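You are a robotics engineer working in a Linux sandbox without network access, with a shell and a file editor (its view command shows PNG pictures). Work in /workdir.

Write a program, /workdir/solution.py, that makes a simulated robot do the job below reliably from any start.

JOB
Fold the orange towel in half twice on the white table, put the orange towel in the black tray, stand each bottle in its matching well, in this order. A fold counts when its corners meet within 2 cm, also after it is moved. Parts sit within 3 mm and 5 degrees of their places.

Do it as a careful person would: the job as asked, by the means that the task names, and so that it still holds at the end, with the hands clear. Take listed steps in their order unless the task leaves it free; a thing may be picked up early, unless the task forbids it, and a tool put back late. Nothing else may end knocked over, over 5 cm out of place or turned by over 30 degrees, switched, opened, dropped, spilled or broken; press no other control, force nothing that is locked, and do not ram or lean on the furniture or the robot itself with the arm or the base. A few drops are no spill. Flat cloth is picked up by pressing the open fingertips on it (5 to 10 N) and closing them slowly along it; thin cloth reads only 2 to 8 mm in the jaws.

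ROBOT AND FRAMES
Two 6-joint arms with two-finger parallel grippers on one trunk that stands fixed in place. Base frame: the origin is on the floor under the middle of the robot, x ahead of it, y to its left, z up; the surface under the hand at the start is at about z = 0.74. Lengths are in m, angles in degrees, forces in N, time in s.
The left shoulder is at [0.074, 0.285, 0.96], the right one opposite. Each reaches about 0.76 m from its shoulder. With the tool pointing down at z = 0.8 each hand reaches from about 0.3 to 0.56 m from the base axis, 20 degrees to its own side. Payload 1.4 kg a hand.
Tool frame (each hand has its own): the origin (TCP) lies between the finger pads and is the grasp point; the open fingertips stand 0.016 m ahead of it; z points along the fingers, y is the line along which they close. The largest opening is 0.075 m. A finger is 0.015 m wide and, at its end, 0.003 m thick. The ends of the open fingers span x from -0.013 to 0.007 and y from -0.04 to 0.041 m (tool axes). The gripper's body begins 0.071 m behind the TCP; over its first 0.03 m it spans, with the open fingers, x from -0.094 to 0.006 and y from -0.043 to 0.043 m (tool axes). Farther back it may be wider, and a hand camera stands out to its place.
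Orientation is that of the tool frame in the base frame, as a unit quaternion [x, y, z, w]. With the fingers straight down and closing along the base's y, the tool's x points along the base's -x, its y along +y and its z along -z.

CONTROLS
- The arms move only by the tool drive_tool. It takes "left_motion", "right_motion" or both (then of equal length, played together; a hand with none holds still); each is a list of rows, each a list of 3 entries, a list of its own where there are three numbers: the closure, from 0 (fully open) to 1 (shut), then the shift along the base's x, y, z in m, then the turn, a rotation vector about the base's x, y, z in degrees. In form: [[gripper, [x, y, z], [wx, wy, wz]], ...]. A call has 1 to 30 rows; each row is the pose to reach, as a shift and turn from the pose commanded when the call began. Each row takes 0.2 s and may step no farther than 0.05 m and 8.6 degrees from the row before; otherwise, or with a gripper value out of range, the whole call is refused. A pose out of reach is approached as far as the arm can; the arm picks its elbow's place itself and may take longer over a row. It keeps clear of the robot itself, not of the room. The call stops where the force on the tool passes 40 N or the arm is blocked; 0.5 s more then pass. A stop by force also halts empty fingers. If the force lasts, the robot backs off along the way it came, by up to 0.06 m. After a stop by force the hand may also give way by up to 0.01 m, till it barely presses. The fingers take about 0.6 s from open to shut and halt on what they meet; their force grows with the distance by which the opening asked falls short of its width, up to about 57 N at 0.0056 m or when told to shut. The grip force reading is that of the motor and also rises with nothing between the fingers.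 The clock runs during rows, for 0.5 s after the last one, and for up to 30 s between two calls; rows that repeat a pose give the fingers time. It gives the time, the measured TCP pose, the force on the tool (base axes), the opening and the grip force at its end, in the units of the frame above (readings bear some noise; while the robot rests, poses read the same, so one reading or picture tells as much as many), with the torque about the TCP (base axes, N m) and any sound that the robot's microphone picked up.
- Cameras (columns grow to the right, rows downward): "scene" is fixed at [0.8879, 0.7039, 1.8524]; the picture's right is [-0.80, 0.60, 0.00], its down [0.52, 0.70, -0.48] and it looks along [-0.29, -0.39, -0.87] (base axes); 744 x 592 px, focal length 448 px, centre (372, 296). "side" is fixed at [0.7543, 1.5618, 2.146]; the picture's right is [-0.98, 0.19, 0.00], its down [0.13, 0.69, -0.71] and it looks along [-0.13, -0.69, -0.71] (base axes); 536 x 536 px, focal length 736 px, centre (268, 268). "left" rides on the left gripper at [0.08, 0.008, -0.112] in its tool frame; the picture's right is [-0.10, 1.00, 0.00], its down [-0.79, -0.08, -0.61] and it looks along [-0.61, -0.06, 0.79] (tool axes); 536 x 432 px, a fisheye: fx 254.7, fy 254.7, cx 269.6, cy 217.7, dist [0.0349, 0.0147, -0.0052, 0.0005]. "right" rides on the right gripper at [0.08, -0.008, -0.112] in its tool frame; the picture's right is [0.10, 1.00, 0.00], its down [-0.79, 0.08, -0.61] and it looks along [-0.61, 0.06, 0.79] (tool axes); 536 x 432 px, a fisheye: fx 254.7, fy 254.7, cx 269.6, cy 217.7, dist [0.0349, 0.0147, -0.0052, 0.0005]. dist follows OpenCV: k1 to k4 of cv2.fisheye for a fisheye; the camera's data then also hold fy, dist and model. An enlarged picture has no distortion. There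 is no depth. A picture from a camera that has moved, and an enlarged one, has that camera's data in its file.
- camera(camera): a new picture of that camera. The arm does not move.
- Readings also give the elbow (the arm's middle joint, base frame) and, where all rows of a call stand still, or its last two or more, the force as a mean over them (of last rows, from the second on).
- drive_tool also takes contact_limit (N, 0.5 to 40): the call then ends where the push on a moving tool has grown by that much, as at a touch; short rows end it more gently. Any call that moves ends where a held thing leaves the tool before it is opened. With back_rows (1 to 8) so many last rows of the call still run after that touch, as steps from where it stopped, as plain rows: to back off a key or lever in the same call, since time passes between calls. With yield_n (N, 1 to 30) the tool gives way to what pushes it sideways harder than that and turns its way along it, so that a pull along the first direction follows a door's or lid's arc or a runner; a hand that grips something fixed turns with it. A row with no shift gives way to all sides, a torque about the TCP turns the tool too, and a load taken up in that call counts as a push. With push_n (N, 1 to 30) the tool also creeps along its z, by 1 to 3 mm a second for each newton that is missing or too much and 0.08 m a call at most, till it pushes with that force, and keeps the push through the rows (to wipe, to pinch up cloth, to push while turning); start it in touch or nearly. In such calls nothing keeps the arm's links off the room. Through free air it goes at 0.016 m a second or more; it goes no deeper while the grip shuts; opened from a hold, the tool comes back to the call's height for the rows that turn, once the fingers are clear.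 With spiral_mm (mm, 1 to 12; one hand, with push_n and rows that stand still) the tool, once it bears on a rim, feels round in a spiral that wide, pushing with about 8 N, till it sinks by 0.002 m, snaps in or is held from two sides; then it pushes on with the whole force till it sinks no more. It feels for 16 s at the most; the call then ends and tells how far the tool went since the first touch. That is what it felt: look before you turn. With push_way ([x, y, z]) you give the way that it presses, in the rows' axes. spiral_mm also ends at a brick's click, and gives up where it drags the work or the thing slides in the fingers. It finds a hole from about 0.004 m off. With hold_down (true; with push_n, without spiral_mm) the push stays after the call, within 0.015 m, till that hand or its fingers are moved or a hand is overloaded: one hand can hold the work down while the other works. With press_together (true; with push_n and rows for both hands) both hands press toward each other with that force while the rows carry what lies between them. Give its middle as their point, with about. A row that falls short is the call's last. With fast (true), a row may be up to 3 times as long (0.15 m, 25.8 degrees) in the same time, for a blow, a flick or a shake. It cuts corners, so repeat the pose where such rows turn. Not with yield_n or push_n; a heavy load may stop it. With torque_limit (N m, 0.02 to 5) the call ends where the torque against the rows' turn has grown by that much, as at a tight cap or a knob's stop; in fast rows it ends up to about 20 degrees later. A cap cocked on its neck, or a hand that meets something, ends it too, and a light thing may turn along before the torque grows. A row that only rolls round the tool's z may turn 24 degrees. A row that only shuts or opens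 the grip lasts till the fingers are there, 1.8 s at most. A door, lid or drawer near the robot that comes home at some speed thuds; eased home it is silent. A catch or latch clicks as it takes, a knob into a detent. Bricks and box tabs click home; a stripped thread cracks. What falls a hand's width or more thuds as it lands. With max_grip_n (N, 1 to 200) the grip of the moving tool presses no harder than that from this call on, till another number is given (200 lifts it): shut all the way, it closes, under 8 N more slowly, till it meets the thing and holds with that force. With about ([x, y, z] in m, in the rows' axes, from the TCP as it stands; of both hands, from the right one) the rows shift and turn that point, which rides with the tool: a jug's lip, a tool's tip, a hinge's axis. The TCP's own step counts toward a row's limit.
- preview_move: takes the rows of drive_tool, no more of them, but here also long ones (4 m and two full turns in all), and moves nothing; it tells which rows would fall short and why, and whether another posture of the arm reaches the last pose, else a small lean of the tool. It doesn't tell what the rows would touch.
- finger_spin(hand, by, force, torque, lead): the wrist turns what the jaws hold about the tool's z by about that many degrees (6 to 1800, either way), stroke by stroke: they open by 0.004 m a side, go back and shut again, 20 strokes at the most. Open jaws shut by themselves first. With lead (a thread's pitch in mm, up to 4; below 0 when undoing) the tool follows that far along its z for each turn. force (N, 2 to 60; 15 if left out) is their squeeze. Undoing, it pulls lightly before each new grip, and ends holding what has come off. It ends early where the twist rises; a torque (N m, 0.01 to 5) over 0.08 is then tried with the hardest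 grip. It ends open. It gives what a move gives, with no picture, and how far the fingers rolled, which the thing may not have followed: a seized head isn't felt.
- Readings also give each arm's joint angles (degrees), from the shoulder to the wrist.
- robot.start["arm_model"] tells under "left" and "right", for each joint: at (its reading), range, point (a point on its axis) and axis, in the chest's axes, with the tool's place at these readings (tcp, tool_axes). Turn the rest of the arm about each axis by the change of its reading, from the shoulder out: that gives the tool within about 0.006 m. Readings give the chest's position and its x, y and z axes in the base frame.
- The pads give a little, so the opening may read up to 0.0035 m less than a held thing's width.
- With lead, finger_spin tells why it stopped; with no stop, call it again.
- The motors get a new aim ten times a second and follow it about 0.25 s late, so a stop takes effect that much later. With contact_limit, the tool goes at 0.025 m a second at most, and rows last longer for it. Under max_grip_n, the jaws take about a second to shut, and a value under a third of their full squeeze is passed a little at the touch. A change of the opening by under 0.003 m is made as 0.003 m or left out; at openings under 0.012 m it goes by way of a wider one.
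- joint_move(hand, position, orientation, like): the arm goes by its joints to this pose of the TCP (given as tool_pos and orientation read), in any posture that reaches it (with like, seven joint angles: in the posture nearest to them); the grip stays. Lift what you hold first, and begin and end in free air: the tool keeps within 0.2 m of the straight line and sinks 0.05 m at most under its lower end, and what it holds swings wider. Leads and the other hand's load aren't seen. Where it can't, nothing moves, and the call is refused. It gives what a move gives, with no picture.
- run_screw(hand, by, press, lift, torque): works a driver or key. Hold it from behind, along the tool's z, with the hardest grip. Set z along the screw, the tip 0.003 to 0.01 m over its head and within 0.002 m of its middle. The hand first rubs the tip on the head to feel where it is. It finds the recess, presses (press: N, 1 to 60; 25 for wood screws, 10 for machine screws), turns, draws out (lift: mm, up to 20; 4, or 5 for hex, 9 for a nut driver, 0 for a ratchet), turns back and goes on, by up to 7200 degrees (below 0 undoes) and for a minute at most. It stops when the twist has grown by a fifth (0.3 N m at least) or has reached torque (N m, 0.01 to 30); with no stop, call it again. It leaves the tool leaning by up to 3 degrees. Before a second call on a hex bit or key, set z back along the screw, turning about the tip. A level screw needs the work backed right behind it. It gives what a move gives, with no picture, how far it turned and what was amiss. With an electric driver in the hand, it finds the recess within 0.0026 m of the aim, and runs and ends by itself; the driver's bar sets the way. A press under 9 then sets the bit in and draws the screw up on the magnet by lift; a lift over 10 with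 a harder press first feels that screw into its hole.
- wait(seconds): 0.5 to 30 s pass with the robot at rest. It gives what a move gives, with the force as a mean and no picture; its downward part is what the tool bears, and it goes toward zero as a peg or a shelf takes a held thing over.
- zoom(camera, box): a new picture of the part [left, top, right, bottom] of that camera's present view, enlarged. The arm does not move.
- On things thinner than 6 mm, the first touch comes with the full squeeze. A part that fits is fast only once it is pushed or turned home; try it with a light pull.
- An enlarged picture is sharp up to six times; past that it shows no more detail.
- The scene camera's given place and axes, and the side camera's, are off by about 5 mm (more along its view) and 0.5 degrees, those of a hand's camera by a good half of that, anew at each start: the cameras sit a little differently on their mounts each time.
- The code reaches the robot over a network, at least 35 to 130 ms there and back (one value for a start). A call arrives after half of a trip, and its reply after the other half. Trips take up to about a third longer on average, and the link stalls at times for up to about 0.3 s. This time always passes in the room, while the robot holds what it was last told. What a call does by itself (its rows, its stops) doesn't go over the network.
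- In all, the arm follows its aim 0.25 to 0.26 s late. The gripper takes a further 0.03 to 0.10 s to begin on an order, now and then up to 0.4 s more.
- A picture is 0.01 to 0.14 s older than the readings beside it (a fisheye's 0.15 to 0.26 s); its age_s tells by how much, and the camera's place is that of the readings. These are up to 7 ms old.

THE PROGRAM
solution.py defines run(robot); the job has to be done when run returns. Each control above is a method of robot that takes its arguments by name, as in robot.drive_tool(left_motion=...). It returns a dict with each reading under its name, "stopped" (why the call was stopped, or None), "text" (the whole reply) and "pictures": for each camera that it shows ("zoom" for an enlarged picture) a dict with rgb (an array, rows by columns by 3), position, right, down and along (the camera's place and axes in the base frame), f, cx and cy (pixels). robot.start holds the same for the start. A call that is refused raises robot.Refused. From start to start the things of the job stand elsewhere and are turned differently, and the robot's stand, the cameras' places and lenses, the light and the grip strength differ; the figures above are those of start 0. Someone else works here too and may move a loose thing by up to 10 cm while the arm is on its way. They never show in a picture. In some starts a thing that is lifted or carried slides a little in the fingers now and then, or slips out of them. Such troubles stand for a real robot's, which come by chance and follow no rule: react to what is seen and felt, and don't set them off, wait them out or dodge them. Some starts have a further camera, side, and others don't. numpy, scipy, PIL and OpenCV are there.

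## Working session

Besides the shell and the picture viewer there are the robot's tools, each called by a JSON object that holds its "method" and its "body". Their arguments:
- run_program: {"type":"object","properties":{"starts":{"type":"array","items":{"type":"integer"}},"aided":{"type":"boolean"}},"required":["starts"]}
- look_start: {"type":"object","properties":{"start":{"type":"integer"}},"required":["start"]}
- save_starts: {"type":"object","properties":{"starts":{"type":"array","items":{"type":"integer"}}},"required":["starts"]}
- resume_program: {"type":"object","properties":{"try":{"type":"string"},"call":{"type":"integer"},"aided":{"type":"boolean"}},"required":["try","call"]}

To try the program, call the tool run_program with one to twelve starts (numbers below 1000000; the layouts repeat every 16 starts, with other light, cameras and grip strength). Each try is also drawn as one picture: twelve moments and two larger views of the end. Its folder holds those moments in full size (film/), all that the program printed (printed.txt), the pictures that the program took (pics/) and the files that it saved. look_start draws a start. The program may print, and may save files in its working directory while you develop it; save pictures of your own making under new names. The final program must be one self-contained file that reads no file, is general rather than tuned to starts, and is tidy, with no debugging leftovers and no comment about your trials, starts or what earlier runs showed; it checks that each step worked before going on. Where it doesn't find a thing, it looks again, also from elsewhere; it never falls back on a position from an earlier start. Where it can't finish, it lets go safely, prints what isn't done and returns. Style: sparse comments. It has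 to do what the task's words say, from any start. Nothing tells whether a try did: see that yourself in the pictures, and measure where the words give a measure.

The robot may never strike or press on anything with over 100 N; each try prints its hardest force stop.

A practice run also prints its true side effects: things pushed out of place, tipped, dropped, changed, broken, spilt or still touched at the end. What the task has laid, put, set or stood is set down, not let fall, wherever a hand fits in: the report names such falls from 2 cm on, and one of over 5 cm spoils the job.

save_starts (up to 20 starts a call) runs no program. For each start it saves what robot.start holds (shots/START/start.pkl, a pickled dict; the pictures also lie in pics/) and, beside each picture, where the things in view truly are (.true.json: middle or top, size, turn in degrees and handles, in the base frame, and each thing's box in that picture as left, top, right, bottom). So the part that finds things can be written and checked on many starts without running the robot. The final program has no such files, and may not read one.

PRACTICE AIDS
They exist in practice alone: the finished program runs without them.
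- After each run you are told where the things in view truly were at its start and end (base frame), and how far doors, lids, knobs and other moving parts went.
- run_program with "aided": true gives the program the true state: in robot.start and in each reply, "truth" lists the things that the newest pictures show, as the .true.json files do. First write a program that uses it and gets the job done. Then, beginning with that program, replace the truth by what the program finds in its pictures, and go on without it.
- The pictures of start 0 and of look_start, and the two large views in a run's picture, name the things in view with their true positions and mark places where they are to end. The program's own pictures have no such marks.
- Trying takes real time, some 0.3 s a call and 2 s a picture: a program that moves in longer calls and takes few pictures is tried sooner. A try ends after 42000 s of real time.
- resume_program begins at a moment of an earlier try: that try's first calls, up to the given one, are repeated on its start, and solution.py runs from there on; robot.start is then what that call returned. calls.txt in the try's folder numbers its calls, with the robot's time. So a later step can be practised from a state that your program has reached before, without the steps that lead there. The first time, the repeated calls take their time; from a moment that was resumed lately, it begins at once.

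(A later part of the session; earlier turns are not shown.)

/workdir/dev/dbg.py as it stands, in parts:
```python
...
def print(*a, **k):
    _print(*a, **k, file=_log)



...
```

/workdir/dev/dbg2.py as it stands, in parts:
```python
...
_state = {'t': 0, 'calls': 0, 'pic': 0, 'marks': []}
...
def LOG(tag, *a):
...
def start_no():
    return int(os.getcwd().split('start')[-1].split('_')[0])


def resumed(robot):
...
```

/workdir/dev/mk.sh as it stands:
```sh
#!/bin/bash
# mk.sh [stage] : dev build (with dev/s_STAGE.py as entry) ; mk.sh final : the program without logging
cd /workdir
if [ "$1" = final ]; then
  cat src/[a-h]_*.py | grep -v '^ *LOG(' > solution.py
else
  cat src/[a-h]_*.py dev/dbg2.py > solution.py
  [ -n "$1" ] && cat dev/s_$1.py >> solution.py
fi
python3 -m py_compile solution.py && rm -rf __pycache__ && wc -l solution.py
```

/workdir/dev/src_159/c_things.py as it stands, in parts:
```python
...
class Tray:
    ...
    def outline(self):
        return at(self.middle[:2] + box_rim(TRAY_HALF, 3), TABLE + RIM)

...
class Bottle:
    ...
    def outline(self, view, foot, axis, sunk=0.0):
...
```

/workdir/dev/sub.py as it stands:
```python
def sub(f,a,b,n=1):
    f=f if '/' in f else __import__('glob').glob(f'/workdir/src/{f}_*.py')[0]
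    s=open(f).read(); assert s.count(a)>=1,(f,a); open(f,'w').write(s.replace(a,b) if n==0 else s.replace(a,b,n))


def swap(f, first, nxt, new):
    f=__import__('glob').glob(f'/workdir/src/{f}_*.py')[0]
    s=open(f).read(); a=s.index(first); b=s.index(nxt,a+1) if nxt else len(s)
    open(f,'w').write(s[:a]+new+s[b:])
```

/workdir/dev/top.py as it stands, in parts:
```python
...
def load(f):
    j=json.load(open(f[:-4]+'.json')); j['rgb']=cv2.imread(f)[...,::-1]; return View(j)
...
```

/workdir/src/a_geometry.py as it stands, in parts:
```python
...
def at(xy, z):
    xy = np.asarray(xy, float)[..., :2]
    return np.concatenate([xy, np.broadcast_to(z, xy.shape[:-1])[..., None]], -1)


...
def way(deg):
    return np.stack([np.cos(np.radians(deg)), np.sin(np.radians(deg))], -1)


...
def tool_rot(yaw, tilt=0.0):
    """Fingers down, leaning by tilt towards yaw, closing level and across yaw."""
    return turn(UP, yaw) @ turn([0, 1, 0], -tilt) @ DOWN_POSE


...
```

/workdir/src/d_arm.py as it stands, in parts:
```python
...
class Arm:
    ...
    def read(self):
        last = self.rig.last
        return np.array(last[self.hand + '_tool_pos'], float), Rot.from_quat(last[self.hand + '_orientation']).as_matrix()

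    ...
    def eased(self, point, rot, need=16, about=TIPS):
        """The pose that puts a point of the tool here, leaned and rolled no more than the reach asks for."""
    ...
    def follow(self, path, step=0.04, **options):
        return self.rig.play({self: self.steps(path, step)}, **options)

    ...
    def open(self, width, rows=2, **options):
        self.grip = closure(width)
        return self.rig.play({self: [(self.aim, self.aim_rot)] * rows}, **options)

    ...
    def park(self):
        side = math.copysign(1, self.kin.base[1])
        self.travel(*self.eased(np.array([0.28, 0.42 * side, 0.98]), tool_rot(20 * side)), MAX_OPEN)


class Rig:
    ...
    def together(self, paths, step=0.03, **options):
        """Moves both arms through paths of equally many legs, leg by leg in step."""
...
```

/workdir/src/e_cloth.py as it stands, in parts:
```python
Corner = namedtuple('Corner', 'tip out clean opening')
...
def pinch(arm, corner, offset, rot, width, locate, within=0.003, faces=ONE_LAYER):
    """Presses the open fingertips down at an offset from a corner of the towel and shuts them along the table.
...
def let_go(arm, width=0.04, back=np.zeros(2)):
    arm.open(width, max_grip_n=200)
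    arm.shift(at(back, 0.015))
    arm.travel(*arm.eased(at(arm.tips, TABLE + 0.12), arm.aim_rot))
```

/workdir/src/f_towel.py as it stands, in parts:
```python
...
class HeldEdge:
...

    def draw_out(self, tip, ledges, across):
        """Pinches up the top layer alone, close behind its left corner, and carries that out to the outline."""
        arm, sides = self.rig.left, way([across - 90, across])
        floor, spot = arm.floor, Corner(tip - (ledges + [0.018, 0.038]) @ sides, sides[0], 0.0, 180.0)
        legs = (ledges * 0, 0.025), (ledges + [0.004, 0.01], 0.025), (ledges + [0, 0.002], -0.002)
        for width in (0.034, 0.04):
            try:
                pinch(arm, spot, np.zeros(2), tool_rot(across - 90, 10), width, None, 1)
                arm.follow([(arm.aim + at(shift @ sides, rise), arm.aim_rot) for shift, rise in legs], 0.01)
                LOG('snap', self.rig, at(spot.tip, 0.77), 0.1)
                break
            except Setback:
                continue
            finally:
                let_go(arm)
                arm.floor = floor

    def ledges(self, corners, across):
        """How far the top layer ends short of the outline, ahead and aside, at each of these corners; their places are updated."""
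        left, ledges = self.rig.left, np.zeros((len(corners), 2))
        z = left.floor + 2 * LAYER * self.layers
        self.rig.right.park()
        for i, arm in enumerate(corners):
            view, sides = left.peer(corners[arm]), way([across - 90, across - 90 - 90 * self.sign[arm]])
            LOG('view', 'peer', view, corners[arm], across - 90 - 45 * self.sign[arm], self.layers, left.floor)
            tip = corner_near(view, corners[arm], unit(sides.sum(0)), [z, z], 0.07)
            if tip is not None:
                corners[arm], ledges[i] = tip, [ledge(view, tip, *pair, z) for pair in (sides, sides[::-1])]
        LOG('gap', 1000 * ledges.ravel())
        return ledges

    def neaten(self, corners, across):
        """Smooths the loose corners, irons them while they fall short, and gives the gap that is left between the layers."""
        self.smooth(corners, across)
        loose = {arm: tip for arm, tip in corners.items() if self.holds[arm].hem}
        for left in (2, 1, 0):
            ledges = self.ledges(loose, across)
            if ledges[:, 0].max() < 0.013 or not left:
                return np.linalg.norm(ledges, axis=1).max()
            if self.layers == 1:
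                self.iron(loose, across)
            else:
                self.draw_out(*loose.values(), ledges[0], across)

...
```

View /tmp/m.png

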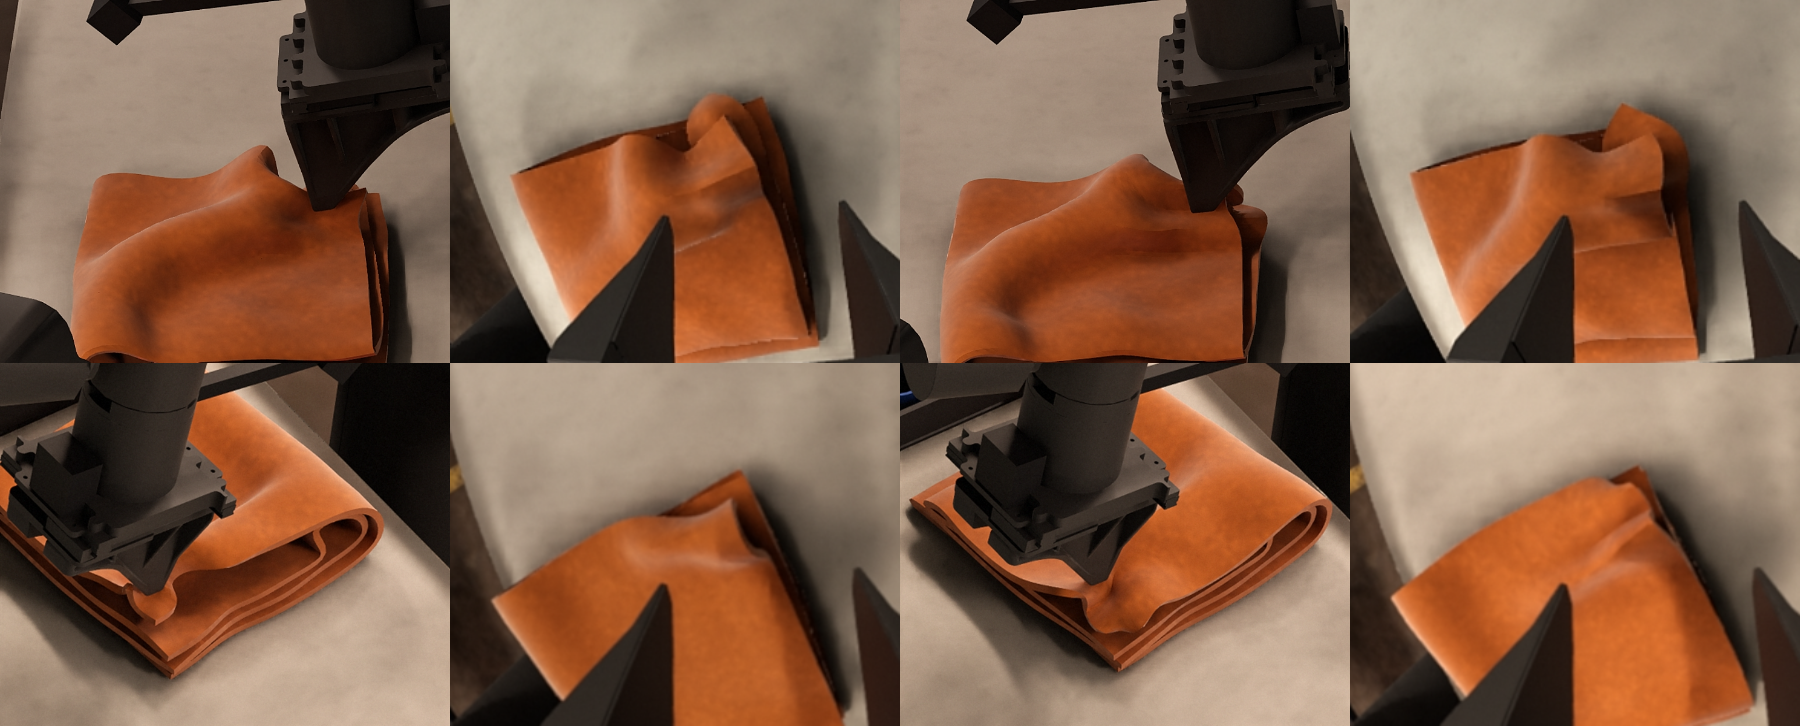

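```bash
cd /workdir && cat dev/f7.py | head -30; python3 dev/f7.py 145 146 151 159 | cut -c1-170 | tail -60
```

```text
import sys,glob,re,ast,numpy as np,itertools
np.set_printoptions(precision=2,suppress=True,linewidth=200)
num=lambda s:[float(x) for x in re.findall(r'-?\d+\.?\d*',s)]
rows=[]
for r in sys.argv[1:]:
  for d in glob.glob(f'/workdir/runs/{r}_start*'):
    L=open(d+'/log.txt').read(); s=int(d.split('start')[-1])
    if 'stage take2' not in L or (r,s) in (('151',199),): continue
    part=L.split('stage take2')[1]; P=part.split('stage ')[0].split('do not meet')[0]
    if '] tips' not in P: continue
    raws=lambda s:[np.array(ast.literal_eval(x),float) for x in re.findall(r'raw (.*)',s)]
    pre=raws(L[:L.index(part)])[-1]
    far=np.argsort(-pre[:,0]); f=far[:2][np.argsort(pre[far[:2],2])]; n=far[2:][np.argsort(-pre[far[2:],2])]; o=[*f,*n]
    R=raws(part.split('] tips')[1])[2]
    A=(R[o][1:,:2]-R[o[0],:2])
    sh=num(re.findall(r'shut left (.*)',P)[-1]); shr=num(re.findall(r'shut right (.*)',P)[-1]); t=num(re.findall(r'\] tips (.*)',P)[0]); ins=num(re.findall(r'insets (.*)',P)[0]); e=num(re.findall(r'\] edge (.*)',P)[0])
    tl=num(re.findall(r'touch left (.*)',P)[-1])
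    ob=num(re.findall(r'oblong (.*)',L[:L.index(part)])[-1])
    F=dict(a0=pre[o[1],0]-pre[o[0],0],bc0=pre[o[2],0]-pre[o[3],0],bcy=pre[o[2],1]-pre[o[3],1],shx=sh[0],shy=sh[1],shrx=shr[0],miss=tl[1],w=1000*num(re.findall(r'held left (.*)',P)[-1])[0],w2=1000*t[9],tx=t[6],ty=t[7],tz=t[8],rx=t[0],ry=t[1],bank=t[10],span=1000*ins[2],edge=1000*e[0],acr=e[1],long=1000*ob[1])
    rows.append((s%16,f'{r}:{s}',A.ravel(),F))
rows.sort(key=lambda r:r[2][2])
K=list(rows[0][3]); print(' '*33+' '.join(f'{k:>4}' for k in K))
for l,n,A,F in rows: print(f'{l:2} {n} '+''.join(f'{x:4.0f}' if i%2==0 else f'{x:3.0f}' for i,x in enumerate(A))+' '+' '.join(f'{F[k]:4.0f}' for k in K))
X=np.array([[r[3][k] for k in K] for r in rows]); Y=np.array([r[2] for r in rows])
for j,nm in ((2,'b'),(3,'by'),(5,'cy'),(0,'a')):
  y=Y[:,j]; print(nm,'sd',y.std().round(1),' '.join(f'{k} {np.corrcoef(X[:,i],y)[0,1]:.2f}' for i,k in enumerate(K) if abs(np.corrcoef(X[:,i],y)[0,1])>.3))
  for m in (2,3):
    best=[]
    for c in itertools.combinations(range(3,len(K)),m):
      M=np.c_[X[:,c]-X[:,c].mean(0),np.ones(len(y))]; w=np.linalg.lstsq(M,y,rcond=None)[0]; best.append(((y-M@w).std().round(1),[K[i] for i in c],w))
                                   a0  bc0  bcy  shx  shy shrx miss    w   w2   tx   ty   tz   rx   ry bank span edge  acr long
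 3 159:227    2  1  -3  1 -35 -1    3   15   -4    7   -2   10   -1   12   13  -38  -26   19  -12   28  -24  175  175   91  362
15 151:207    4 -7  -1  0  -9  1    4   10    2    6   -1    8   -0    6    6  -37  -29   22  -13   27  -26  172  182   95  370
 6 151:198    0  3   1 -2 -36-11    9   15    2    7   -2   10    1    5    4  -36  -29   21  -15   23  -26  169  174   94  365
 0 145:160    6 -3   2  2  -4 -3    4   15    3   11   -5    6    1    6    6  -35  -33   19   -6   26  -25  176  187  100  367
 7 145:167    5 -4   2  2  -3  0    2   13    4   10   -6    9   -0    6    6  -34  -34   20   -8   29  -25  173  183   98  361
 1 159:225    6 -3   2  1  -9  1    6    9   -2   11   -0   11   -1   13   11  -35  -28   20  -15   28  -26  172  176   96  373
 7 159:231    7 -6   3 -3  -4 -5    5   13    0   14   -2   10   -2    6    6  -38  -33   21  -15   26  -26  176  176   98  367
 4 146:180    9 -3   4  2   2 -2    7   14    2    9   -6   10   -0    6    6  -37  -32   21   -4   32  -21  168  171   94  366
 3 151:195    7 -1   4 -1 -19 -4    9   15    0    8   -1   10    2    9    6  -38  -27   21  -12   28  -24  175  174   91  372
12 146:172    0  3   6  6  -3  6   -2   11    3   10    0    9    2    6    6  -34  -29   20   -3   27  -19  154  154   97  367
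11 145:171    9 -8   7 -1   2 -8    5   18    3   10   -5    8   -1    6    6  -32  -38   22   -9   31  -18  159  184  102  372
 3 146:179    7  2   7  1  -1  5    7   13   -2    6   -2   12    2    6    6  -39  -27   21   -4   29  -24  173  167   92  369
 2 151:210    2  2   7 -4  -7  1    0    8    2   11   -1    6   -1   10   10  -34  -29   22  -12   26  -18  174  165   92  377
 9 159:233   11  3   7  1   7-10   10   16    3   12   -7    9   -0    6    6  -34  -34   18  -14   25  -24  163  171   99  366
 6 159:230    8  1   7 -4  -2 -9    7   12    4   11   -5   10   -2    6    6  -37  -31   21  -16   30  -25  164  171   92  368
 9 145:169    7  4   8  1   2 -4    7   12    3   10   -6   10   -0    6    6  -35  -32   21   -6   31  -23  159  162   95  364
 5 145:165    8 -3   8 -9   3 -3    6   11  -13   10   -4   12   -0    6    6  -40  -28   20   -4   28  -26  172  166   92  368
 3 145:163    5  2   8  4  -7 -4    6   11   -2    8   -1   13    1    6    6  -39  -27   21   -2   28  -23  176  173   89  366
 2 145:162    2  2   8 -1  -5  4    2   10    1    8   -1    9    3    7    7  -40  -26   21   -3   28  -18  176  171   90  367
15 159:239    7 -5   8 -4   0 -6    6   11    2    4    0   13    2    6    6  -36  -28   20  -13   32  -24  164  170   91  365
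 4 145:164    8  2   9 -1   0  1    8   15   -3   14   -5   14    2    6    6  -35  -32   22   -3   29  -22  174  175   97  362
15 146:175    3 -3   9 -6   0  3    3   11   -9    8   -1   10    1    6    6  -32  -30   19   -7   30  -25  176  182   98  367
 6 145:166    7  1  10  0   5 -3    6   12    3    9   -3   11    0    6    6  -36  -30   21   -6   29  -25  171  167   94  371
 4 151:196    7  1  10 -2   3 -7    5   17    3   12   -6    7    1    6    6  -33  -35   22  -14   28  -23  166  176   97  365
10 145:170    1  0  11 -8   0 -5    0   10    1    8    0    5    0    7    6  -35  -30   22   -6   31  -19  172  173   93  364
11 151:203    4  5  11  0  -4  5    4    9    2    7   -1    7    1   11   10  -35  -29   22  -12   25  -14  169  172   93  364
10 159:234    5  4  11 -1  -3  9    5    7   -2    8    1    9    1   11   11  -36  -28   21  -14   28  -20  180  176   96  368
 5 146:181    9  0  12 -3   8 -9    8   16    2   11   -4    8   -2    6    6  -36  -32   19   -6   31  -25  168  174   94  370
 8 146:184    2  2  12 -6  -3 -3    1    7   -1    7   -0    9   -1   12   12  -35  -29   21   -4   30  -19  174  170   93  370
 5 151:197    9  1  12 -5   5-11    9   16    1   13   -5    8   -3    6    6  -36  -31   21  -11   27  -26  167  169   92  368
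 8 151:216    3  5  12 -4  -1  5    4    7   -2    8    1    9    1   10    7  -35  -27   23   -9   24  -19  176  167   93  370
12 159:236    8  1  12 -1   3  6    6   16   -3   11   -1    8   -1    6    6  -38  -27   23   -8   29  -15  165  162   94  370
 1 145:161   11 -2  14  4  12-17   11   22   17   12   -3    9    0    6    6  -35  -32   21   -7   35  -24  161  171   93  364
 0 159:224   10 -3  14  0   0 -3   10   12    3    6   -2    7    2    6    6  -36  -31   21  -14   31  -25  161  178   98  364
 8 159:232    9  0  14 -2   0 -7    9   10    4   12   -0    7   -3    6    5  -36  -32   22  -16   34  -18  155  159   91  374
10 146:186   11 -5  15 -9   7 -6    9   18    2   10   -2    8   -2    6    6  -38  -33   22   -9   32  -20  163  172   94  378
14 146:174    2  3  15 -1   5  5    2   12   -6   12    2   11   -1    7    6  -36  -24   22    1   24  -14  172  174   93  368
 2 146:178    1  5  16  4   6  5    1    8    2    8   -2    8   -0   10   10  -38  -22   21   -4   19  -20  174  167   92  369
13 146:173   11 -2  17  2  10 -9   10   16    3   10   -7   13   -0    6    6  -36  -32   22   -6   30  -21  166  171   95  366
 1 146:177   15 -6  17  3  11-10   17   19    9   14   -4    6   -1    6    6  -37  -33   21   -4   29  -25  160  164   94  371
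 0 151:208   13 -3  19 -6  13-16   12   18    8   15   -4    5   -1    6    6  -33  -34   20  -13   28  -25  161  177   95  369
14 159:238    3  5  20 -4  -2 12    6   10  -11    7   -0   11    1    6    6  -40  -22   21   -9   28  -14  176  173   92  363
 1 151:193   12 -3  23  2  11-11   12   15   11   15   -7    6   -1    6    6  -32  -35   21  -13   29  -25  158  173   94  374
 2 159:226    8  8  23 16  32 -7   10   20   24   10   -2    6   -1    8    7  -39  -27   21  -14   26  -22  174  168   93  376
 8 145:168   -2  9  24  2  -2  7   -2    8   -6    7    0    5    2    9    7  -37  -26   21   -2   22  -20  177  155   95  376
 0 146:176   12  4  31  0  22 -6   14   16    6    8   -2    5   -0    6    6  -36  -31   23   -9   26  -25  156  172   95  368
b sd 6.9 a0 0.35 shrx -0.42 tz 0.38 edge -0.33 long 0.31
   [(np.float64(5.8), ['shrx', 'tz'], array([-1.11,  2.03, 10.61])), (np.float64(5.8), ['shrx', 'edge'], array([-1.21, -0.31, 10.61]))]
   [(np.float64(5.6), ['shrx', 'tz', 'rx'], array([-1.26,  1.92,  0.33, 10.61])), (np.float64(5.6), ['shrx', 'tz', 'edge'], array([-1.1 ,  1.66, -0.25, 10.61]))]
by sd 4.2 bcy 0.57
   [(np.float64(4.1), ['shx', 'ry'], array([ 0.1 , -0.32, -0.74])), (np.float64(4.1), ['shy', 'miss'], array([-0.31,  0.62, -0.74]))]
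   [(np.float64(4.0), ['shx', 'shy', 'ty'], array([ 0.12, -0.65,  0.5 , -0.74])), (np.float64(4.0), ['shy', 'shrx', 'ty'], array([-0.82, -0.37,  0.59, -0.74]))]
cy sd 6.6 a0 -0.65 bc0 -0.69 bcy -0.61 shx -0.45 shy 0.57 miss 0.41 w 0.38 w2 0.36 ty 0.67 rx 0.33 ry -0.38 bank 0.55 span 0.54
   [(np.float64(4.0), ['ty', 'acr'], array([ 1.86,  1.28, -2.7 ])), (np.float64(4.4), ['ty', 'bank'], array([ 1.01,  0.64, -2.7 ]))]
   [(np.float64(3.5), ['ty', 'bank', 'acr'], array([ 1.6 ,  0.59,  1.23, -2.7 ])), (np.float64(3.9), ['shy', 'ty', 'acr'], array([ 0.35,  1.68,  1.25, -2.7 ]))]
a sd 3.9 a0 0.88 bc0 0.69 bcy 0.46 shx 0.51 shy -0.60 miss -0.40 w -0.40 w2 -0.35 ty -0.62 ry 0.48 bank -0.38 span -0.58
   [(np.float64(2.7), ['shy', 'span'], array([-0.75, -0.24,  6.39])), (np.float64(2.7), ['tx', 'ty'], array([-0.86, -1.01,  6.39]))]
   [(np.float64(2.5), ['shy', 'ry', 'span'], array([-0.71,  0.32, -0.19,  6.39])), (np.float64(2.5), ['tx', 'ty', 'span'], array([-0.87, -0.8 , -0.19,  6.39]))]
```

```bash
cd /workdir && grep -v raw runs/159_start227/log.txt | sed -n '/stage fold1/,/stage stow/p' | cut -c1-200
```

```text
[112 p24] stage fold1
[117 p25] hover right [7.5 1.8]
[121 p26] touch right floor 0.7505 miss [ 0.7 -4. ] False (0.1000 0.4000 9.1000)
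[126 p27] touch right floor 0.7506 miss [-1.9 -0.9] False (-1.9000 -2.0000 4.8000)
[128 p27] shut right [7.3 7.  3.3] (0.0000 1.3000 6.2000)
[129 p27] held right 0.0043
[133 p28] hover left [-11.7  -2.5]
[137 p29] touch left floor 0.7397 miss [-2.  -1.5] False (-0.8000 -0.5000 5.8000)
[139 p29] shut left [9.9 2.6 1.8] (0.6000 1.0000 8.1000)
[140 p29] held left 0.0043
[140 p29] insets (0.0254 0.0209) 0.3553 91.5380 (11.5686 -0.6565)
[141 p30] snap (665 99 743) (-305 -4 30) (657 458 743) (-303 -24 28)
[144 p31] snap (462 88 743) (-193 7 201) (466 447 743) (-177 -21 206)
[147 p32] lower right [0.4404 0.0878] (([0.4583 0.101 ] 1.0000))
[149 p33] lower left [0.4404 0.4448] (([0.4408 0.46  ] 1.0000))
[149 p33] edge 0.3594 92.7759
[153 p34] lower right [5.7 3.6] [-1.7 -4.5  0.9]
[155 p35] lower left [1.8 1.4] [-0.4733 -0.8295 -1.0494]
[156 p35] tips (([-52.4  10.5  15.4] 0.0043 -12 12) ([-51.3 -29.9  15.6] 0.0043 -24 -1))
[157 p36] snap (460 88 743) (-48 -9 19) (466 447 743) (-52 -15 21)
[160 p37] snap (462 87 743) (-1 -3 16) (466 446 743) (-3 -16 11)
[169 p39] gap [ 1.5  0.   2.  13. ] ((469 90 743) (-1 -3 15) (465 445 743) (-3 -15 10))
[169 p39] stage fold_along
[172 p40] shape 0.5103 0.0000 (((462 430) (468 87) (469 90) (465 445)) 0.5100)
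[172 p40] oblong (0.1873 0.3688) 0.9416 92.6063
[173 p41] snap (469 90 743) (-1 -3 15) (465 445 743) (-3 -15 10)
[175 p41] press [0.5 0.7 3.9] (-0.9000 -0.8000 7.3000)
[184 p43] shape 0.4898 0.0000 (((390 255) (719 255) (716 256) (375 259)) 0.5100)
[184 p43] oblong (0.1836 0.3616) 0.9405 90.9272
[185 p44] snap (375 259 743) (15 -4 10) (716 256 743) (3 -1 14)
[185 p44] stage take2
[190 p45] hover right [ 5.7 -3. ]
[194 p46] touch right floor 0.7498 miss [-0.2 -2. ] False (-3.7000 -5.0000 12.1000)
[195 p46] shut right [10.2 15.3 12.3] (-0.9000 -0.7000 5.4000)
[196 p46] held right 0.0035
[200 p47] hover left [-16.1  -9.9]
[204 p48] touch left floor 0.7400 miss [-0.5  4.6] False (-1.9000 1.4000 9.0000)
[209 p49] touch left floor 0.7402 miss [-0.9474  0.6619] False (-1.5000 1.2000 7.1000)
[210 p49] shut left [ 7.2 -2.   5. ] (-2.1000 0.6000 5.3000)
[211 p49] held left 0.0122
[211 p49] insets (0.0258 0.0289) 0.1748 88.3501 (27.6794 28.4709)
[212 p50] snap (385 237 775) (-1 3 5) (713 257 743) (1 0 14)
[215 p51] snap (461 235 743) (2 -1 14) (257 247 938) (0 3 5)
[218 p52] lower right [0.4204 0.0904] (([0.4514 0.0715] 1.0000))
[220 p53] lower left [0.4204 0.2636] (([0.4545 0.2385] 0.0000) ([0.4329 0.2568] 0.0000))
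[220 p53] edge 0.1747 91.2764
[224 p54] lower right [ 5.7 -4.4] [-1.  -4.7 -2.3]
[226 p55] lower left [-0.3  5.7] [-0.089   0.0008 -1.2927]
[227 p55] tips (([-11.5  28.   30.1] 0.0035 -14 28) ([-37.8 -25.7  19.3] 0.0127 -24 28))
[228 p56] snap ALL 37 (459 241 743) ((2 0 12) (-35 -4 25) (-34 -4 32))
[233 p57] snap ALL 38 (458 241 743) ((2 1 6) (-3 1 17) (-36 -1 25))
[238 p58] gap [31.5  0. ] (ALL 37 (457 242 743) ((2 1 6) (-3 1 15) (-35 -1 25)))
[245 p59] gap [32.5  0. ] (ALL 37 (457 242 743) ((2 1 6) (-3 1 15) (-35 -1 25)))
[252 p60] gap [30.5  0. ] (ALL 36 (457 242 743) ((2 1 6) (-3 1 15) (-34 -1 25)))
[252 p60] stage stow
```

```bash
cd /workdir && python3 dev/f8.py 145 146 151 159 | cut -c1-150 | head -60; grep -n "shut\|F=" dev/f8.py | cut -c1-260
```

```text
right                cz   lz  shx  shy  shz   fz   f0 missx missy stop    w   tx   ty   tz bank span acr0 edge  acr    y    x
 1 159:225   -3  -6  23   17    7    8    4    5    4   -1    1    0   11  -50   12   11  -19  355   77  350   91   73  337
 0 159:224   -2 -11  34   32    5    2    2    7    5   -0   -2    1   14  -49   11   21  -14  342   84  348   92   86  291
 2 151:210    0   0  19   13    8   10    5    3    3   -2   -1    0    8  -49   12   17  -19  352   98  357   90  178  364
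 9 159:233    1 -10  18   15    6    4    3    6    5    1    0    1    6  -50   13   15  -16  340   80  350   88   15  372
 2 159:226    2 -11  23   16    8    8    5    4    5    1    3    0   11  -45    9   17  -16  338   97  350   92  178  363
 8 145:168    4   2  19   13    7   13    6    2    4    0   -2    0    6  -48   12   17  -18  346   89  349   89  181  365
                     29   19    8    8    5    4    4    0   -0    0    5  -49   11   15  -15  350   90  352   91  105  361
along -1.6 sd 3.4 shx -0.48 shy -0.34 shz -0.58 stop -0.36
   (2.7, ['shz'], array([-1.03, -1.57]))
   (2.4, ['shz', 'y'], array([-1.37,  0.03, -1.57]))
   (2.4, ['shx', 'shz', 'y'], array([ 0.01, -1.38,  0.03, -1.57]))
lat -5.8 sd 4.1 shy 0.45 shz 0.42 fz -0.38 edge 0.30 y 0.47
   (3.6, ['shy'], array([ 0.58, -5.83]))
   (3.4, ['shx', 'y'], array([ 0.52,  0.03, -5.83]))
   (3.2, ['edge', 'y', 'x'], array([ 0.28,  0.04,  0.04, -5.83]))
left                 cz   lz  shx  shy  shz   fz   f0 missx missy stop    w   tx   ty   tz bank span acr0 edge  acr    y    x
15 146:175   -7 -12  21   14    5   -1    2    6    4    0    2    0   15  -56  -34   21  -25  358   89  348   93  495  383
 8 151:216   -2  -7  36   30    9    2    2   10    7   -2   -2    0    6  -55  -28   14  -20  345   83  354   92  540  364
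 8 146:184   -1  -6  38   32    9    1    2    8    7   -1   -1    0    6  -54  -26   15  -21  345   81  352   91  534  355
 2 145:162    2 -10  34   36   10   -0    2    7    7   -2    1    0   14  -59  -30   19  -24  347   83  359   88  523  369
 0 145:160    2 -15  24   19    9   -2    2    6    4   -2    2    1   12  -52  -32   15  -26  350   84  354   92  438  433
 2 151:210    2  -8  16   16   13    4    3   10    8   -0    0    0    6  -55  -32   18  -24  352   98  357   90  531  323
 2 146:178    3  -8  21   23    9    2    2    9    6   -2    0    0   14  -59  -28   20  -24  345   93  351   90  526  329
15 159:239    3 -11  27   21    9    2    2    6    5   -2   -2    0    6  -56  -31   16  -28  349   93  356   91  479  333
13 146:173    3 -16  21   18    8   -2    2    6    6   -2    2    0   12  -54  -32   15  -17  359   78  355   90  380  449
 8 159:232    3 -10  21   13    9   -0    2    8    9   -1   -0    0    6  -52  -35   14  -21  341   91  350   92  536  299
 9 159:233    3 -17  23   17   10   -1    2    6    4   -3    0    1   12  -53  -27   15  -20  340   80  350   88  371  421
11 145:171    4 -17  22   16    8   -1    2    7    5   -1    1    0    6  -53  -29   17  -15  358   92  347   92  474  402
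 0 159:224    4 -13  23   18    6    0    2    7    8    0   -0    1   12  -54  -31   15  -27  342   84  348   92  436  327
 0 146:176    6 -16  24   16    5   -1    2    7    7    1    0    0   10  -55  -31   14  -26  346   82  348   91  435  328
 0 151:208    9 -19  23   18    9    2    2    9    7   -1   -0    0   12  -53  -33   15  -26  348   99  351   91  428  328
 1 146:177   10 -18  24   17   10    2    2    8    6   -1   -0    0   12  -54  -32   15  -26  348   98  353   90  433  328
 1 151:193   11 -15  22   17    6   -0    2    7    9    1    1    0   12  -53  -34   14  -26  346   93  352   91  428  311
 1 145:161   17 -22  31   23   10   -0    2    7    5   -1    1    0    6  -49  -35   14  -26  358   85  352   96  458  400
                     27   21    9    0    2    7    6   -1    0    0    7  -53  -31   15  -23  350   90  352   91  459  359
along 2.0 sd 5.8 shx -0.45 fz -0.35 stop 0.33 ty -0.36 acr 0.34
   (5.2, ['shx'], array([-1.14,  2.  ]))
   (5.0, ['shx', 'shz'], array([-1.14,  2.57,  2.  ]))
   (4.7, ['shx', 'shz', 'ty'], array([-0.94,  3.18, -0.67,  2.  ]))
lat -13.2 sd 3.7 fz 0.41 tx -0.34 y 0.46
   (3.2, ['y'], array([  0.03, -13.23]))
   (2.9, ['fz', 'y'], array([  0.95,   0.03, -13.23]))
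   (2.7, ['fz', 'ty', 'y'], array([  0.89,   0.4 ,   0.03, -13.23]))
18:      sh=num(re.findall(f'shut {h} (.*)',P)[-1]); tl=num(re.findall(f'touch {h} (.*)',P)[-1])
19:      F=dict(cz=pre[n[i],2]-740,lz=RR[0][n[i],2]-740,shx=sh[0],shy=sh[1],shz=sh[2],fz=sh[5],f0=tl[5],missx=tl[1],missy=tl[2],stop=len(re.findall(f'call {h}.*left the tool',P)),w=1000*num(re.findall(f'held {h} (.*)',P)[-1])[0],tx=t[6*i],ty=t[6*i+1],tz=t[6*i+
```

```bash
cd /workdir && python3 - <<'EOF'
import glob,re,collections
c=collections.Counter()
for f in glob.glob('runs/1[45][1569]_start*/log.txt'):
    L=[l for l in open(f).read().split('\n') if 'raw' not in l]; st=''
    for i,l in enumerate(L):
        if '] stage' in l: st=l.split()[-1]
        if '] shut ' in l:
            stop='left the tool' in L[i-1]
            t=L[i-1-stop]
            if 'touch' not in t: continue
            fz=float(t.split()[-1].strip(')'))
            c[(st,l.split()[3],fz>13,stop)]+=1
            if stop and st!='fold_across': print(f[5:17],st,L[i-1][:75],L[i][10:40],L[i+1][10:40])
for k in sorted(c): print(k,c[k])
EOF
```

```text
159_start239 fold1 [114 p25] call right  [12.1 16.2 23.3] 4.9000 stopped in row 9 (right hand) shut right [13.8 15.6  7.9] (- held right 0.0046
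159_start226 fold1 [216 p42] call left  [ 0.4 -3.2 14.4] 1.1000 stopped in row 5 (left hand):  shut left [ 1.7 -1.6  4. ] (0. held left 0.0047
146_start186 fold1 [236 p48] call right  [ 5.8 14.5 21.9] 4.0000 stopped in row 9 (right hand) shut right [ 5.3 11.6  6.6] (0 held right 0.0053
149_start190  [24 p4] call left  [ 4.1  0.9 24.2] 0.9000 stopped in row 6 (left hand): th ut left [ 4.4 -0.3  6.3] (0.50 ld left 0.0055
149_start190  [46 p8] call left  [-2.9 -1.3 23.5] 1.6000 stopped in row 6 (left hand): th ut left [ 1.4 -2.1  7.7] (0.10 ld left 0.0106
149_start190  [220 p38] call left  [-2.6  0.3 14.3] 0.8000 stopped in row 7 (left hand):  shut left [-2.  -3.7  2.8] (-0 held left 0.0099
159_start232 fold1 [365 p67] call right  [ 8.9 11.2 20.3] 2.9000 stopped in row 9 (right hand) shut right [5.9 6.5 7.3] (-0.5 held right 0.0047
145_start164 take2 [347 p72] call left  [17.1 -7.7 12.1] 3.9000 stopped in row 9 (left hand):  shut left [14.3 -5.   8.5] (0. held left 0.0063
151_start207 fold1 [122 p27] call right  [12.4 18.9 27.2] 5.2000 stopped in row 9 (right hand) shut right [11.7 14.7 11.4] (1 held right 0.0044
('', 'left', False, False) 12
('', 'left', False, True) 3
('fold1', 'left', False, False) 47
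('fold1', 'left', False, True) 1
('fold1', 'right', False, False) 44
('fold1', 'right', False, True) 4
('fold_across', 'left', False, False) 443
('fold_across', 'left', False, True) 31
('fold_across', 'left', True, False) 1
('stow', 'right', False, False) 46
('take2', 'left', False, False) 46
('take2', 'left', False, True) 1
('take2', 'right', False, False) 44
('take2', 'right', True, False) 3
```

```bash
cd /workdir && for r in 151_start208 151_start193 145_start161; do grep -v raw runs/$r/log.txt | sed -n '/stage fold1/,/stage fold_along/p' | head -32 | grep -E "left|tips|snap" | tail -14 | cut -c1-150; echo; done; sed -n 20,30p dev/f8.py | cut -c1-200
```

```text
[142 p31] hover left [2.7 2.1]
[146 p32] touch left floor 0.7388 miss [-0.507  -0.1268] False (-1.3000 0.2000 7.4000)
[148 p32] shut left [9.4 1.9 1.9] (-1.9000 0.2000 9.4000)
[149 p32] held left 0.0121
[150 p33] snap (683 108 743) (-303 -13 34) (634 460 743) (-306 -42 20)
[153 p34] snap (420 74 743) (-175 27 213) (416 427 743) (-172 -1 195)
[158 p36] lower left [0.42   0.4342] (([0.419  0.4268] 1.0000))
[164 p38] lower left [1.9 1.2] [ 3.6  0.7 -2.1]
[165 p38] tips (([-49.3  11.   16.4] 0.0051 -20 15) ([-52.8 -32.6  14.8] 0.0104 -26 -1))
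[166 p39] snap (430 74 744) (-50 -2 29) (411 429 743) (-47 -14 15)
[169 p40] snap (425 62 743) (5 11 0) (411 428 743) (9 -18 14)

[483 p86] hover left [-7.6 -5.3]
[487 p87] touch left floor 0.7401 miss [0.6675 0.9936] False (-2.3000 0.4000 8.7000)
[488 p87] shut left [ 6.5 -0.4  1.7] (-1.6000 0.4000 7.3000)
[489 p87] held left 0.0119
[490 p88] snap (641 80 743) (-303 2 27) (618 436 743) (-307 -18 19)
[493 p89] snap (436 73 743) (-171 13 200) (437 426 743) (-168 3 195)
[498 p91] lower left [0.4373 0.4329] (([0.4309 0.4248] 1.0000))
[504 p93] lower left [1.7 2.7] [ 1.4  4.2 -0. ]
[505 p93] tips (([-48.8  11.3  11.2] 0.0042 -14 4) ([-53.4 -33.8  13.7] 0.0042 -26 -1))
[506 p94] snap (443 74 743) (-51 -10 12) (428 430 743) (-42 -16 14)
[509 p95] snap (443 71 743) (-2 -11 6) (430 428 743) (12 -14 16)

[470 p84] hover left [-2.3  7.9]
[474 p85] touch left floor 0.7413 miss [-0.2  3.6] False (-1.0000 0.0000 6.0000)
[479 p86] touch left floor 0.7414 miss [-1.2455  1.0489] False (-0.6000 -0.1000 4.8000)
[481 p86] shut left [10.4 -0.4  2.3] (-0.1000 -0.9000 7.4000)
[482 p86] held left 0.0058
[483 p87] snap (674 147 749) (-306 -4 25) (683 505 743) (-283 -40 28)
[486 p88] snap (446 109 749) (-181 -25 199) (421 461 743) (-153 -55 205)
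[491 p90] lower left [0.437 0.432] (([0.4152 0.4601] 1.0000))
[497 p92] lower left [1.4921 0.0033] [ 2.5 -1.5  0.7]
[498 p92] tips (([-52.   10.9  11.4] 0.0045 -16 24) ([-49.3 -35.   14. ] 0.0051 -26 -1))
[499 p93] snap (446 109 749) (-46 -16 12) (422 461 743) (-45 -36 20)
[502 p94] snap (438 104 750) (-2 -10 5) (425 458 743) (11 -23 24)

      D[h].append((s%16,f'{r}:{s}',A,F))
for h,rows in D.items():
  rows.sort(key=lambda r:r[2][0]); K=list(rows[0][3]); print(h+' '*(19-len(h))+' '.join(f'{k:>4}' for k in K))
  for l,n,A,F in [r for r in rows if r[3]["w"]>5.5]: print(f'{l:2} {n} '+''.join(f'{x:4.0f}' for x in A)+' '.join(f'{F[k]:4.0f}' for k in K))
  X=np.array([[r[3][k] for k in K] for r in rows]); Y=np.array([r[2] for r in rows]); print(' '*19+' '.join(f'{x:4.0f}' for x in X.mean(0)))
  for j,nm in ((0,'along'),(1,'lat')):
    y=Y[:,j]; print(nm,y.mean().round(1),'sd',y.std().round(1),' '.join(f'{k} {np.corrcoef(X[:,i],y)[0,1]:.2f}' for i,k in enumerate(K) if abs(np.corrcoef(X[:,i],y)[0,1])>.3))
    for m in (1,2,3):
      best=[]
      for c in itertools.combinations(range(2,len(K)),m):
        M=np.c_[X[:,c]-X[:,c].mean(0),np.ones(len(y))]; w=np.linalg.lstsq(M,y,rcond=None)[0]; best.append((float((y-M@w).std().round(1)),[K[i] for i in c],w))
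```

```bash
cd /workdir && cat > dev/s_uf.py <<'EOF'



import glob, re


def earlier(run):
    d = f'/workdir/runs/{run}_start{start_no()}'
    want = 2
    P = [pickle.load(open(f, 'rb'))['args'] for f in sorted(glob.glob(d + '/peer_*.pkl'), key=lambda f: int(f.split('_')[-1][:-4]))]
    P = [p for p in P if p[2] == want][:2]
    L = open(d + '/log.txt').read().split('] gap')[want - 1]
    return want, P[0][0], P[-1][0], P[0][1] + (135 if run < 159 else 45), float(re.findall(r'touch right floor (\S+)', L)[-1]), P[0][3]


def stage(robot):
    rig, tray = resumed(robot)
    _state['most'] = 120
    layers, r, l, across, rig.right.floor, rig.left.floor = earlier(151 if start_no() < 220 else 159)
    sides = way([across - 90, across])
    sign = {rig.right: 1, rig.left: -1}
    corners = {rig.right: l - 0.182 * sides[1], rig.left: l}
    spots, floors = {}, {}
    rig.left.park()
    for arm, tip in corners.items():
        floors[arm] = arm.floor
        spots[arm] = tip + np.array([-0.034, 0.028 * sign[arm]]) @ sides
        rot = tool_rot(across - 90 + 90 * sign[arm], 28)
        pinch(arm, Corner(spots[arm], sides[0], 0.0, 180.0), np.zeros(2), rot, 0.042, None, 1)
        LOG('snap', rig, at(spots[arm], 0.77), 0.1)
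    def pose(arm, back, z):
        return arm.eased(at(spots[arm] - back * sides[0], floors[arm] + z), tool_rot(across - 90 + 90 * sign[arm], 28))
    mid = sum(spots.values()) / 2 - 0.1 * sides[0]
    for legs in ([(0.03, 0.08)], [(0.08, 0.12), (0.15, 0.125)], [(0.23, 0.09), (0.28, 0.03), (0.29, 0.015)]):
        rig.together({arm: [pose(arm, *leg) for leg in legs] for arm in sign}, 0.02)
        LOG('snap', rig, at(mid, 0.79), 0.17)
        if legs[0][0] > 0.05:
            break
EOF
bash dev/mk.sh uf
```

```text
2253 solution.py
```

{"method": "resume_program", "body": {"try": "159_start227", "call": 238, "aided": true}}

```text
start 227: the program ran to its end; ended at 400 s after 25 calls; force stops 0; side effects: pk towel is still touched; picture: runs/168_start227/film.png
truly, at the start (base frame, m): orange towel middle [0.486, 0.254, 0.76], its own corners [[0.396, 0.308, 0.743], [0.38, 0.19, 0.743], [0.67, 0.215, 0.745], [0.472, 0.356, 0.745]], 33% lying open; white table top [0.6, 0.065, 0.74], turned -90.0 degrees; black tray top [0.42, -0.158, 0.744], turned -90.0 degrees; glaze bottle middle [0.506, -0.456, 0.795], turned -60.0 degrees; polish bottle middle [0.4, -0.482, 0.795], turned 138.0 degrees; sealant bottle middle [0.682, -0.286, 0.79], turned 160.0 degrees; compound bottle middle [0.368, -0.352, 0.79], turned 158.0 degrees; wax bottle middle [0.59, -0.333, 0.785], turned 37.0 degrees; black tray middle [0.42, -0.125, 0.755], turned -90.0 degrees
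truly, at the end (base frame, m): orange towel middle [0.336, 0.134, 0.777], its own corners [[0.398, 0.073, 0.755], [0.468, 0.225, 0.757], [0.465, 0.226, 0.743], [0.274, 0.235, 0.867]], 31% lying open; white table top [0.6, 0.065, 0.74], turned -90.0 degrees; black tray top [0.42, -0.158, 0.744], turned -90.0 degrees; glaze bottle middle [0.506, -0.456, 0.795], turned -60.0 degrees; polish bottle middle [0.4, -0.482, 0.795], turned 138.0 degrees; sealant bottle middle [0.682, -0.286, 0.79], turned 160.0 degrees; compound bottle middle [0.368, -0.352, 0.79], turned 158.0 degrees; wax bottle middle [0.59, -0.333, 0.785], turned 37.0 degrees; black tray middle [0.42, -0.125, 0.755], turned -90.0 degrees
```

{"method": "resume_program", "body": {"try": "151_start198", "call": 233, "aided": true}}

```text
start 198: the program ran to its end; ended at 387 s after 26 calls; force stops 0; side effects: pk towel is still touched; picture: runs/169_start198/film.png
truly, at the start (base frame, m): orange towel middle [0.469, 0.289, 0.76], its own corners [[0.447, 0.352, 0.743], [0.341, 0.279, 0.743], [0.599, 0.153, 0.746], [0.488, 0.399, 0.746]], 35% lying open; white table top [0.6, 0.065, 0.74], turned -90.0 degrees; black tray top [0.42, -0.158, 0.744], turned -90.0 degrees; glaze bottle middle [0.252, -0.382, 0.795], turned -143.0 degrees; polish bottle middle [0.349, -0.343, 0.795], turned -166.0 degrees; sealant bottle middle [0.665, -0.273, 0.79], turned 138.0 degrees; compound bottle middle [0.419, -0.407, 0.79], turned -111.0 degrees; wax bottle middle [0.562, -0.37, 0.785], turned 127.0 degrees; black tray middle [0.42, -0.125, 0.755], turned -90.0 degrees
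truly, at the end (base frame, m): orange towel middle [0.309, 0.137, 0.779], its own corners [[0.262, 0.219, 0.847], [0.442, 0.237, 0.753], [0.443, 0.235, 0.744], [0.247, 0.197, 0.886]], 32% lying open; white table top [0.6, 0.065, 0.74], turned -90.0 degrees; black tray top [0.42, -0.158, 0.744], turned -90.0 degrees; glaze bottle middle [0.252, -0.382, 0.795], turned -143.0 degrees; polish bottle middle [0.349, -0.343, 0.795], turned -166.0 degrees; sealant bottle middle [0.665, -0.273, 0.79], turned 138.0 degrees; compound bottle middle [0.419, -0.407, 0.79], turned -111.0 degrees; wax bottle middle [0.562, -0.37, 0.785], turned 127.0 degrees; black tray middle [0.42, -0.125, 0.755], turned -90.0 degrees
```

```bash
cd /workdir && cat runs/16[89]*/log.txt | grep -v -E "raw|hover|mount" | cut -c1-120; cat > dev/zz.py <<'EOF'
import cv2,numpy as np,glob,sys
rows=[[cv2.resize(cv2.imread(f),(400,318)) for f in sorted(glob.glob(f'/workdir/runs/{r}_*/pics/*zoom.png'))] for r in sys.argv[2:]]
c=int(sys.argv[1]); ims=[]
for r in rows: ims+=r+[r[0]*0]*(-len(r)%c)
cv2.imwrite('/tmp/m.png',np.vstack([np.hstack(ims[i:i+c]) for i in range(0,len(ims),c)]))
EOF
python3 dev/zz.py 4 168 169
```

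```text
[7 p1] touch right floor 0.7615 miss [-5.6 -9.8] True (0.2000 -0.6000 7.7000)
[9 p1] shut right [11.  17.5  2.5] (-2.2000 -1.5000 7.2000)
[10 p1] held right 0.0038
[11 p2] snap ALL 32 (472 237 743) ((2 0 9) (0 -8 21) (-30 -4 25))
[17 p3] touch left floor 0.7484 miss [-0.685   1.1624] True (-1.7000 0.8000 13.2000)
[18 p3] shut left [-1.2 -4.5  1.7] (-0.9000 1.7000 10.4000)
[19 p3] held left 0.0041
[20 p4] snap ALL 68 (484 230 743) ((3 -1 8) (1 -9 19) (-65 2 31))
[22 p5] snap (487 228 755) (-3 -28 2) (484 230 743) (-89 5 76)
[24 p6] snap (398 73 755) (70 152 2) (465 226 743) (-191 9 124)
[24 p6] end 399.9000
[7 p1] touch right floor 0.7580 miss [-4.9 -9.8] True (-5.4000 -4.6000 9.9000)
[8 p1] call right  [ 7.9 14.6 35.5] 4.5000 stopped in row 8 (right hand): the held thing left the tool; the commanded po
[9 p1] shut right [ 9.5 15.   1.2] (-2.3000 -1.1000 8.9000)
[10 p1] held right 0.0036
[11 p2] snap ALL 29 (430 237 743) ((1 2 8) (5 -7 17) (-21 -17 21))
[17 p3] touch left floor 0.7511 miss [-0.  3.] True (-3.9000 2.6000 15.5000)
[18 p3] call left  [ 1.9 -2.7 18.1] 2.4000 stopped in row 5 (left hand): the held thing left the tool; the commanded pos
[19 p3] shut left [ 1.3 -9.2  2.1] (-2.2000 1.2000 12.2000)
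[20 p3] held left 0.0064
[21 p4] snap ALL 59 (443 235 744) ((0 1 8) (-33 -10 15) (-50 -31 51))
[23 p5] snap (381 228 801) (-14 -21 39) (443 235 744) (0 1 9)
[25 p6] snap (262 219 847) (-15 -22 39) (443 235 744) (-1 2 9)
[25 p6] end 387.0000
```

View /tmp/m.png

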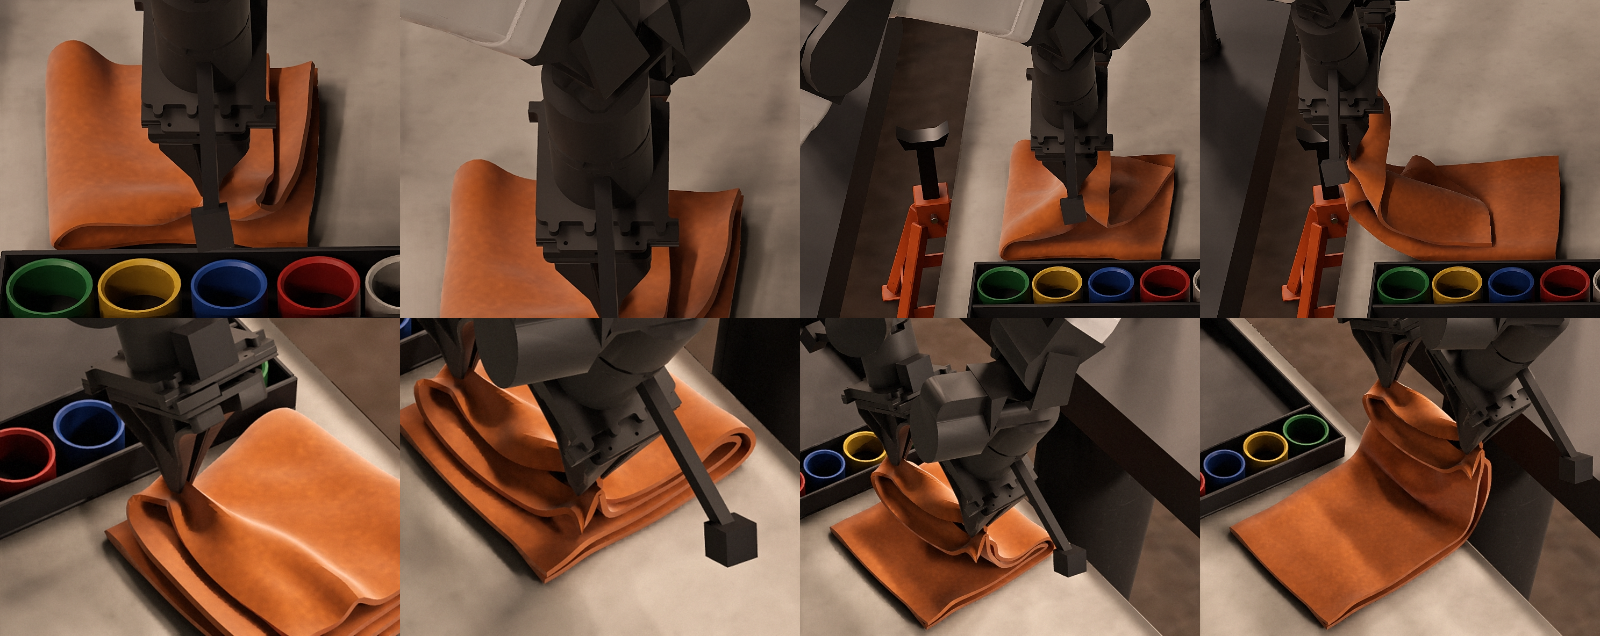

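```bash
cd /workdir && cat > /tmp/e.py <<'EOF'
exec(open('dev/sub.py').read())
swap('f', '    def draw_out(', '    def ledges(', '''    def draw_out(self, tip, ledges, across):
        """Pinches up the top layer alone, close behind its left corner, and carries that out to the outline."""
        arm, sides = self.rig.left, way([across - 90, across])
        floor, spot = arm.floor, Corner(tip - (ledges + [0.016, 0.032]) @ sides, sides[0], 0.0, 180.0)
        legs, drawn = ((ledges * 0, 0.014), (ledges + [0.002, 0.006], 0.014), (ledges + [0, 0.002], -0.002)), False
        for width in (0.032, 0.034, 0.036):
            with contextlib.suppress(Setback):
                pinch(arm, spot, np.zeros(2), tool_rot(across - 90, 10), width, None, 1)
                drawn = arm.width < 0.005 and arm.follow([(arm.aim + at(by @ sides, rise), arm.aim_rot) for by, rise in legs], 0.01)
                LOG('snap', self.rig, at(spot.tip, 0.77), 0.1)
            let_go(arm)
            arm.floor = floor
            if drawn:
                break

''')
sub('f', 'if ledges[:, 0].max() < 0.013 or not left', 'if ledges[:, 0].max() < 0.007 + 0.006 * self.layers or not left')
EOF
python3 /tmp/e.py; bash dev/mk.sh np
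```

```text
2238 solution.py
```

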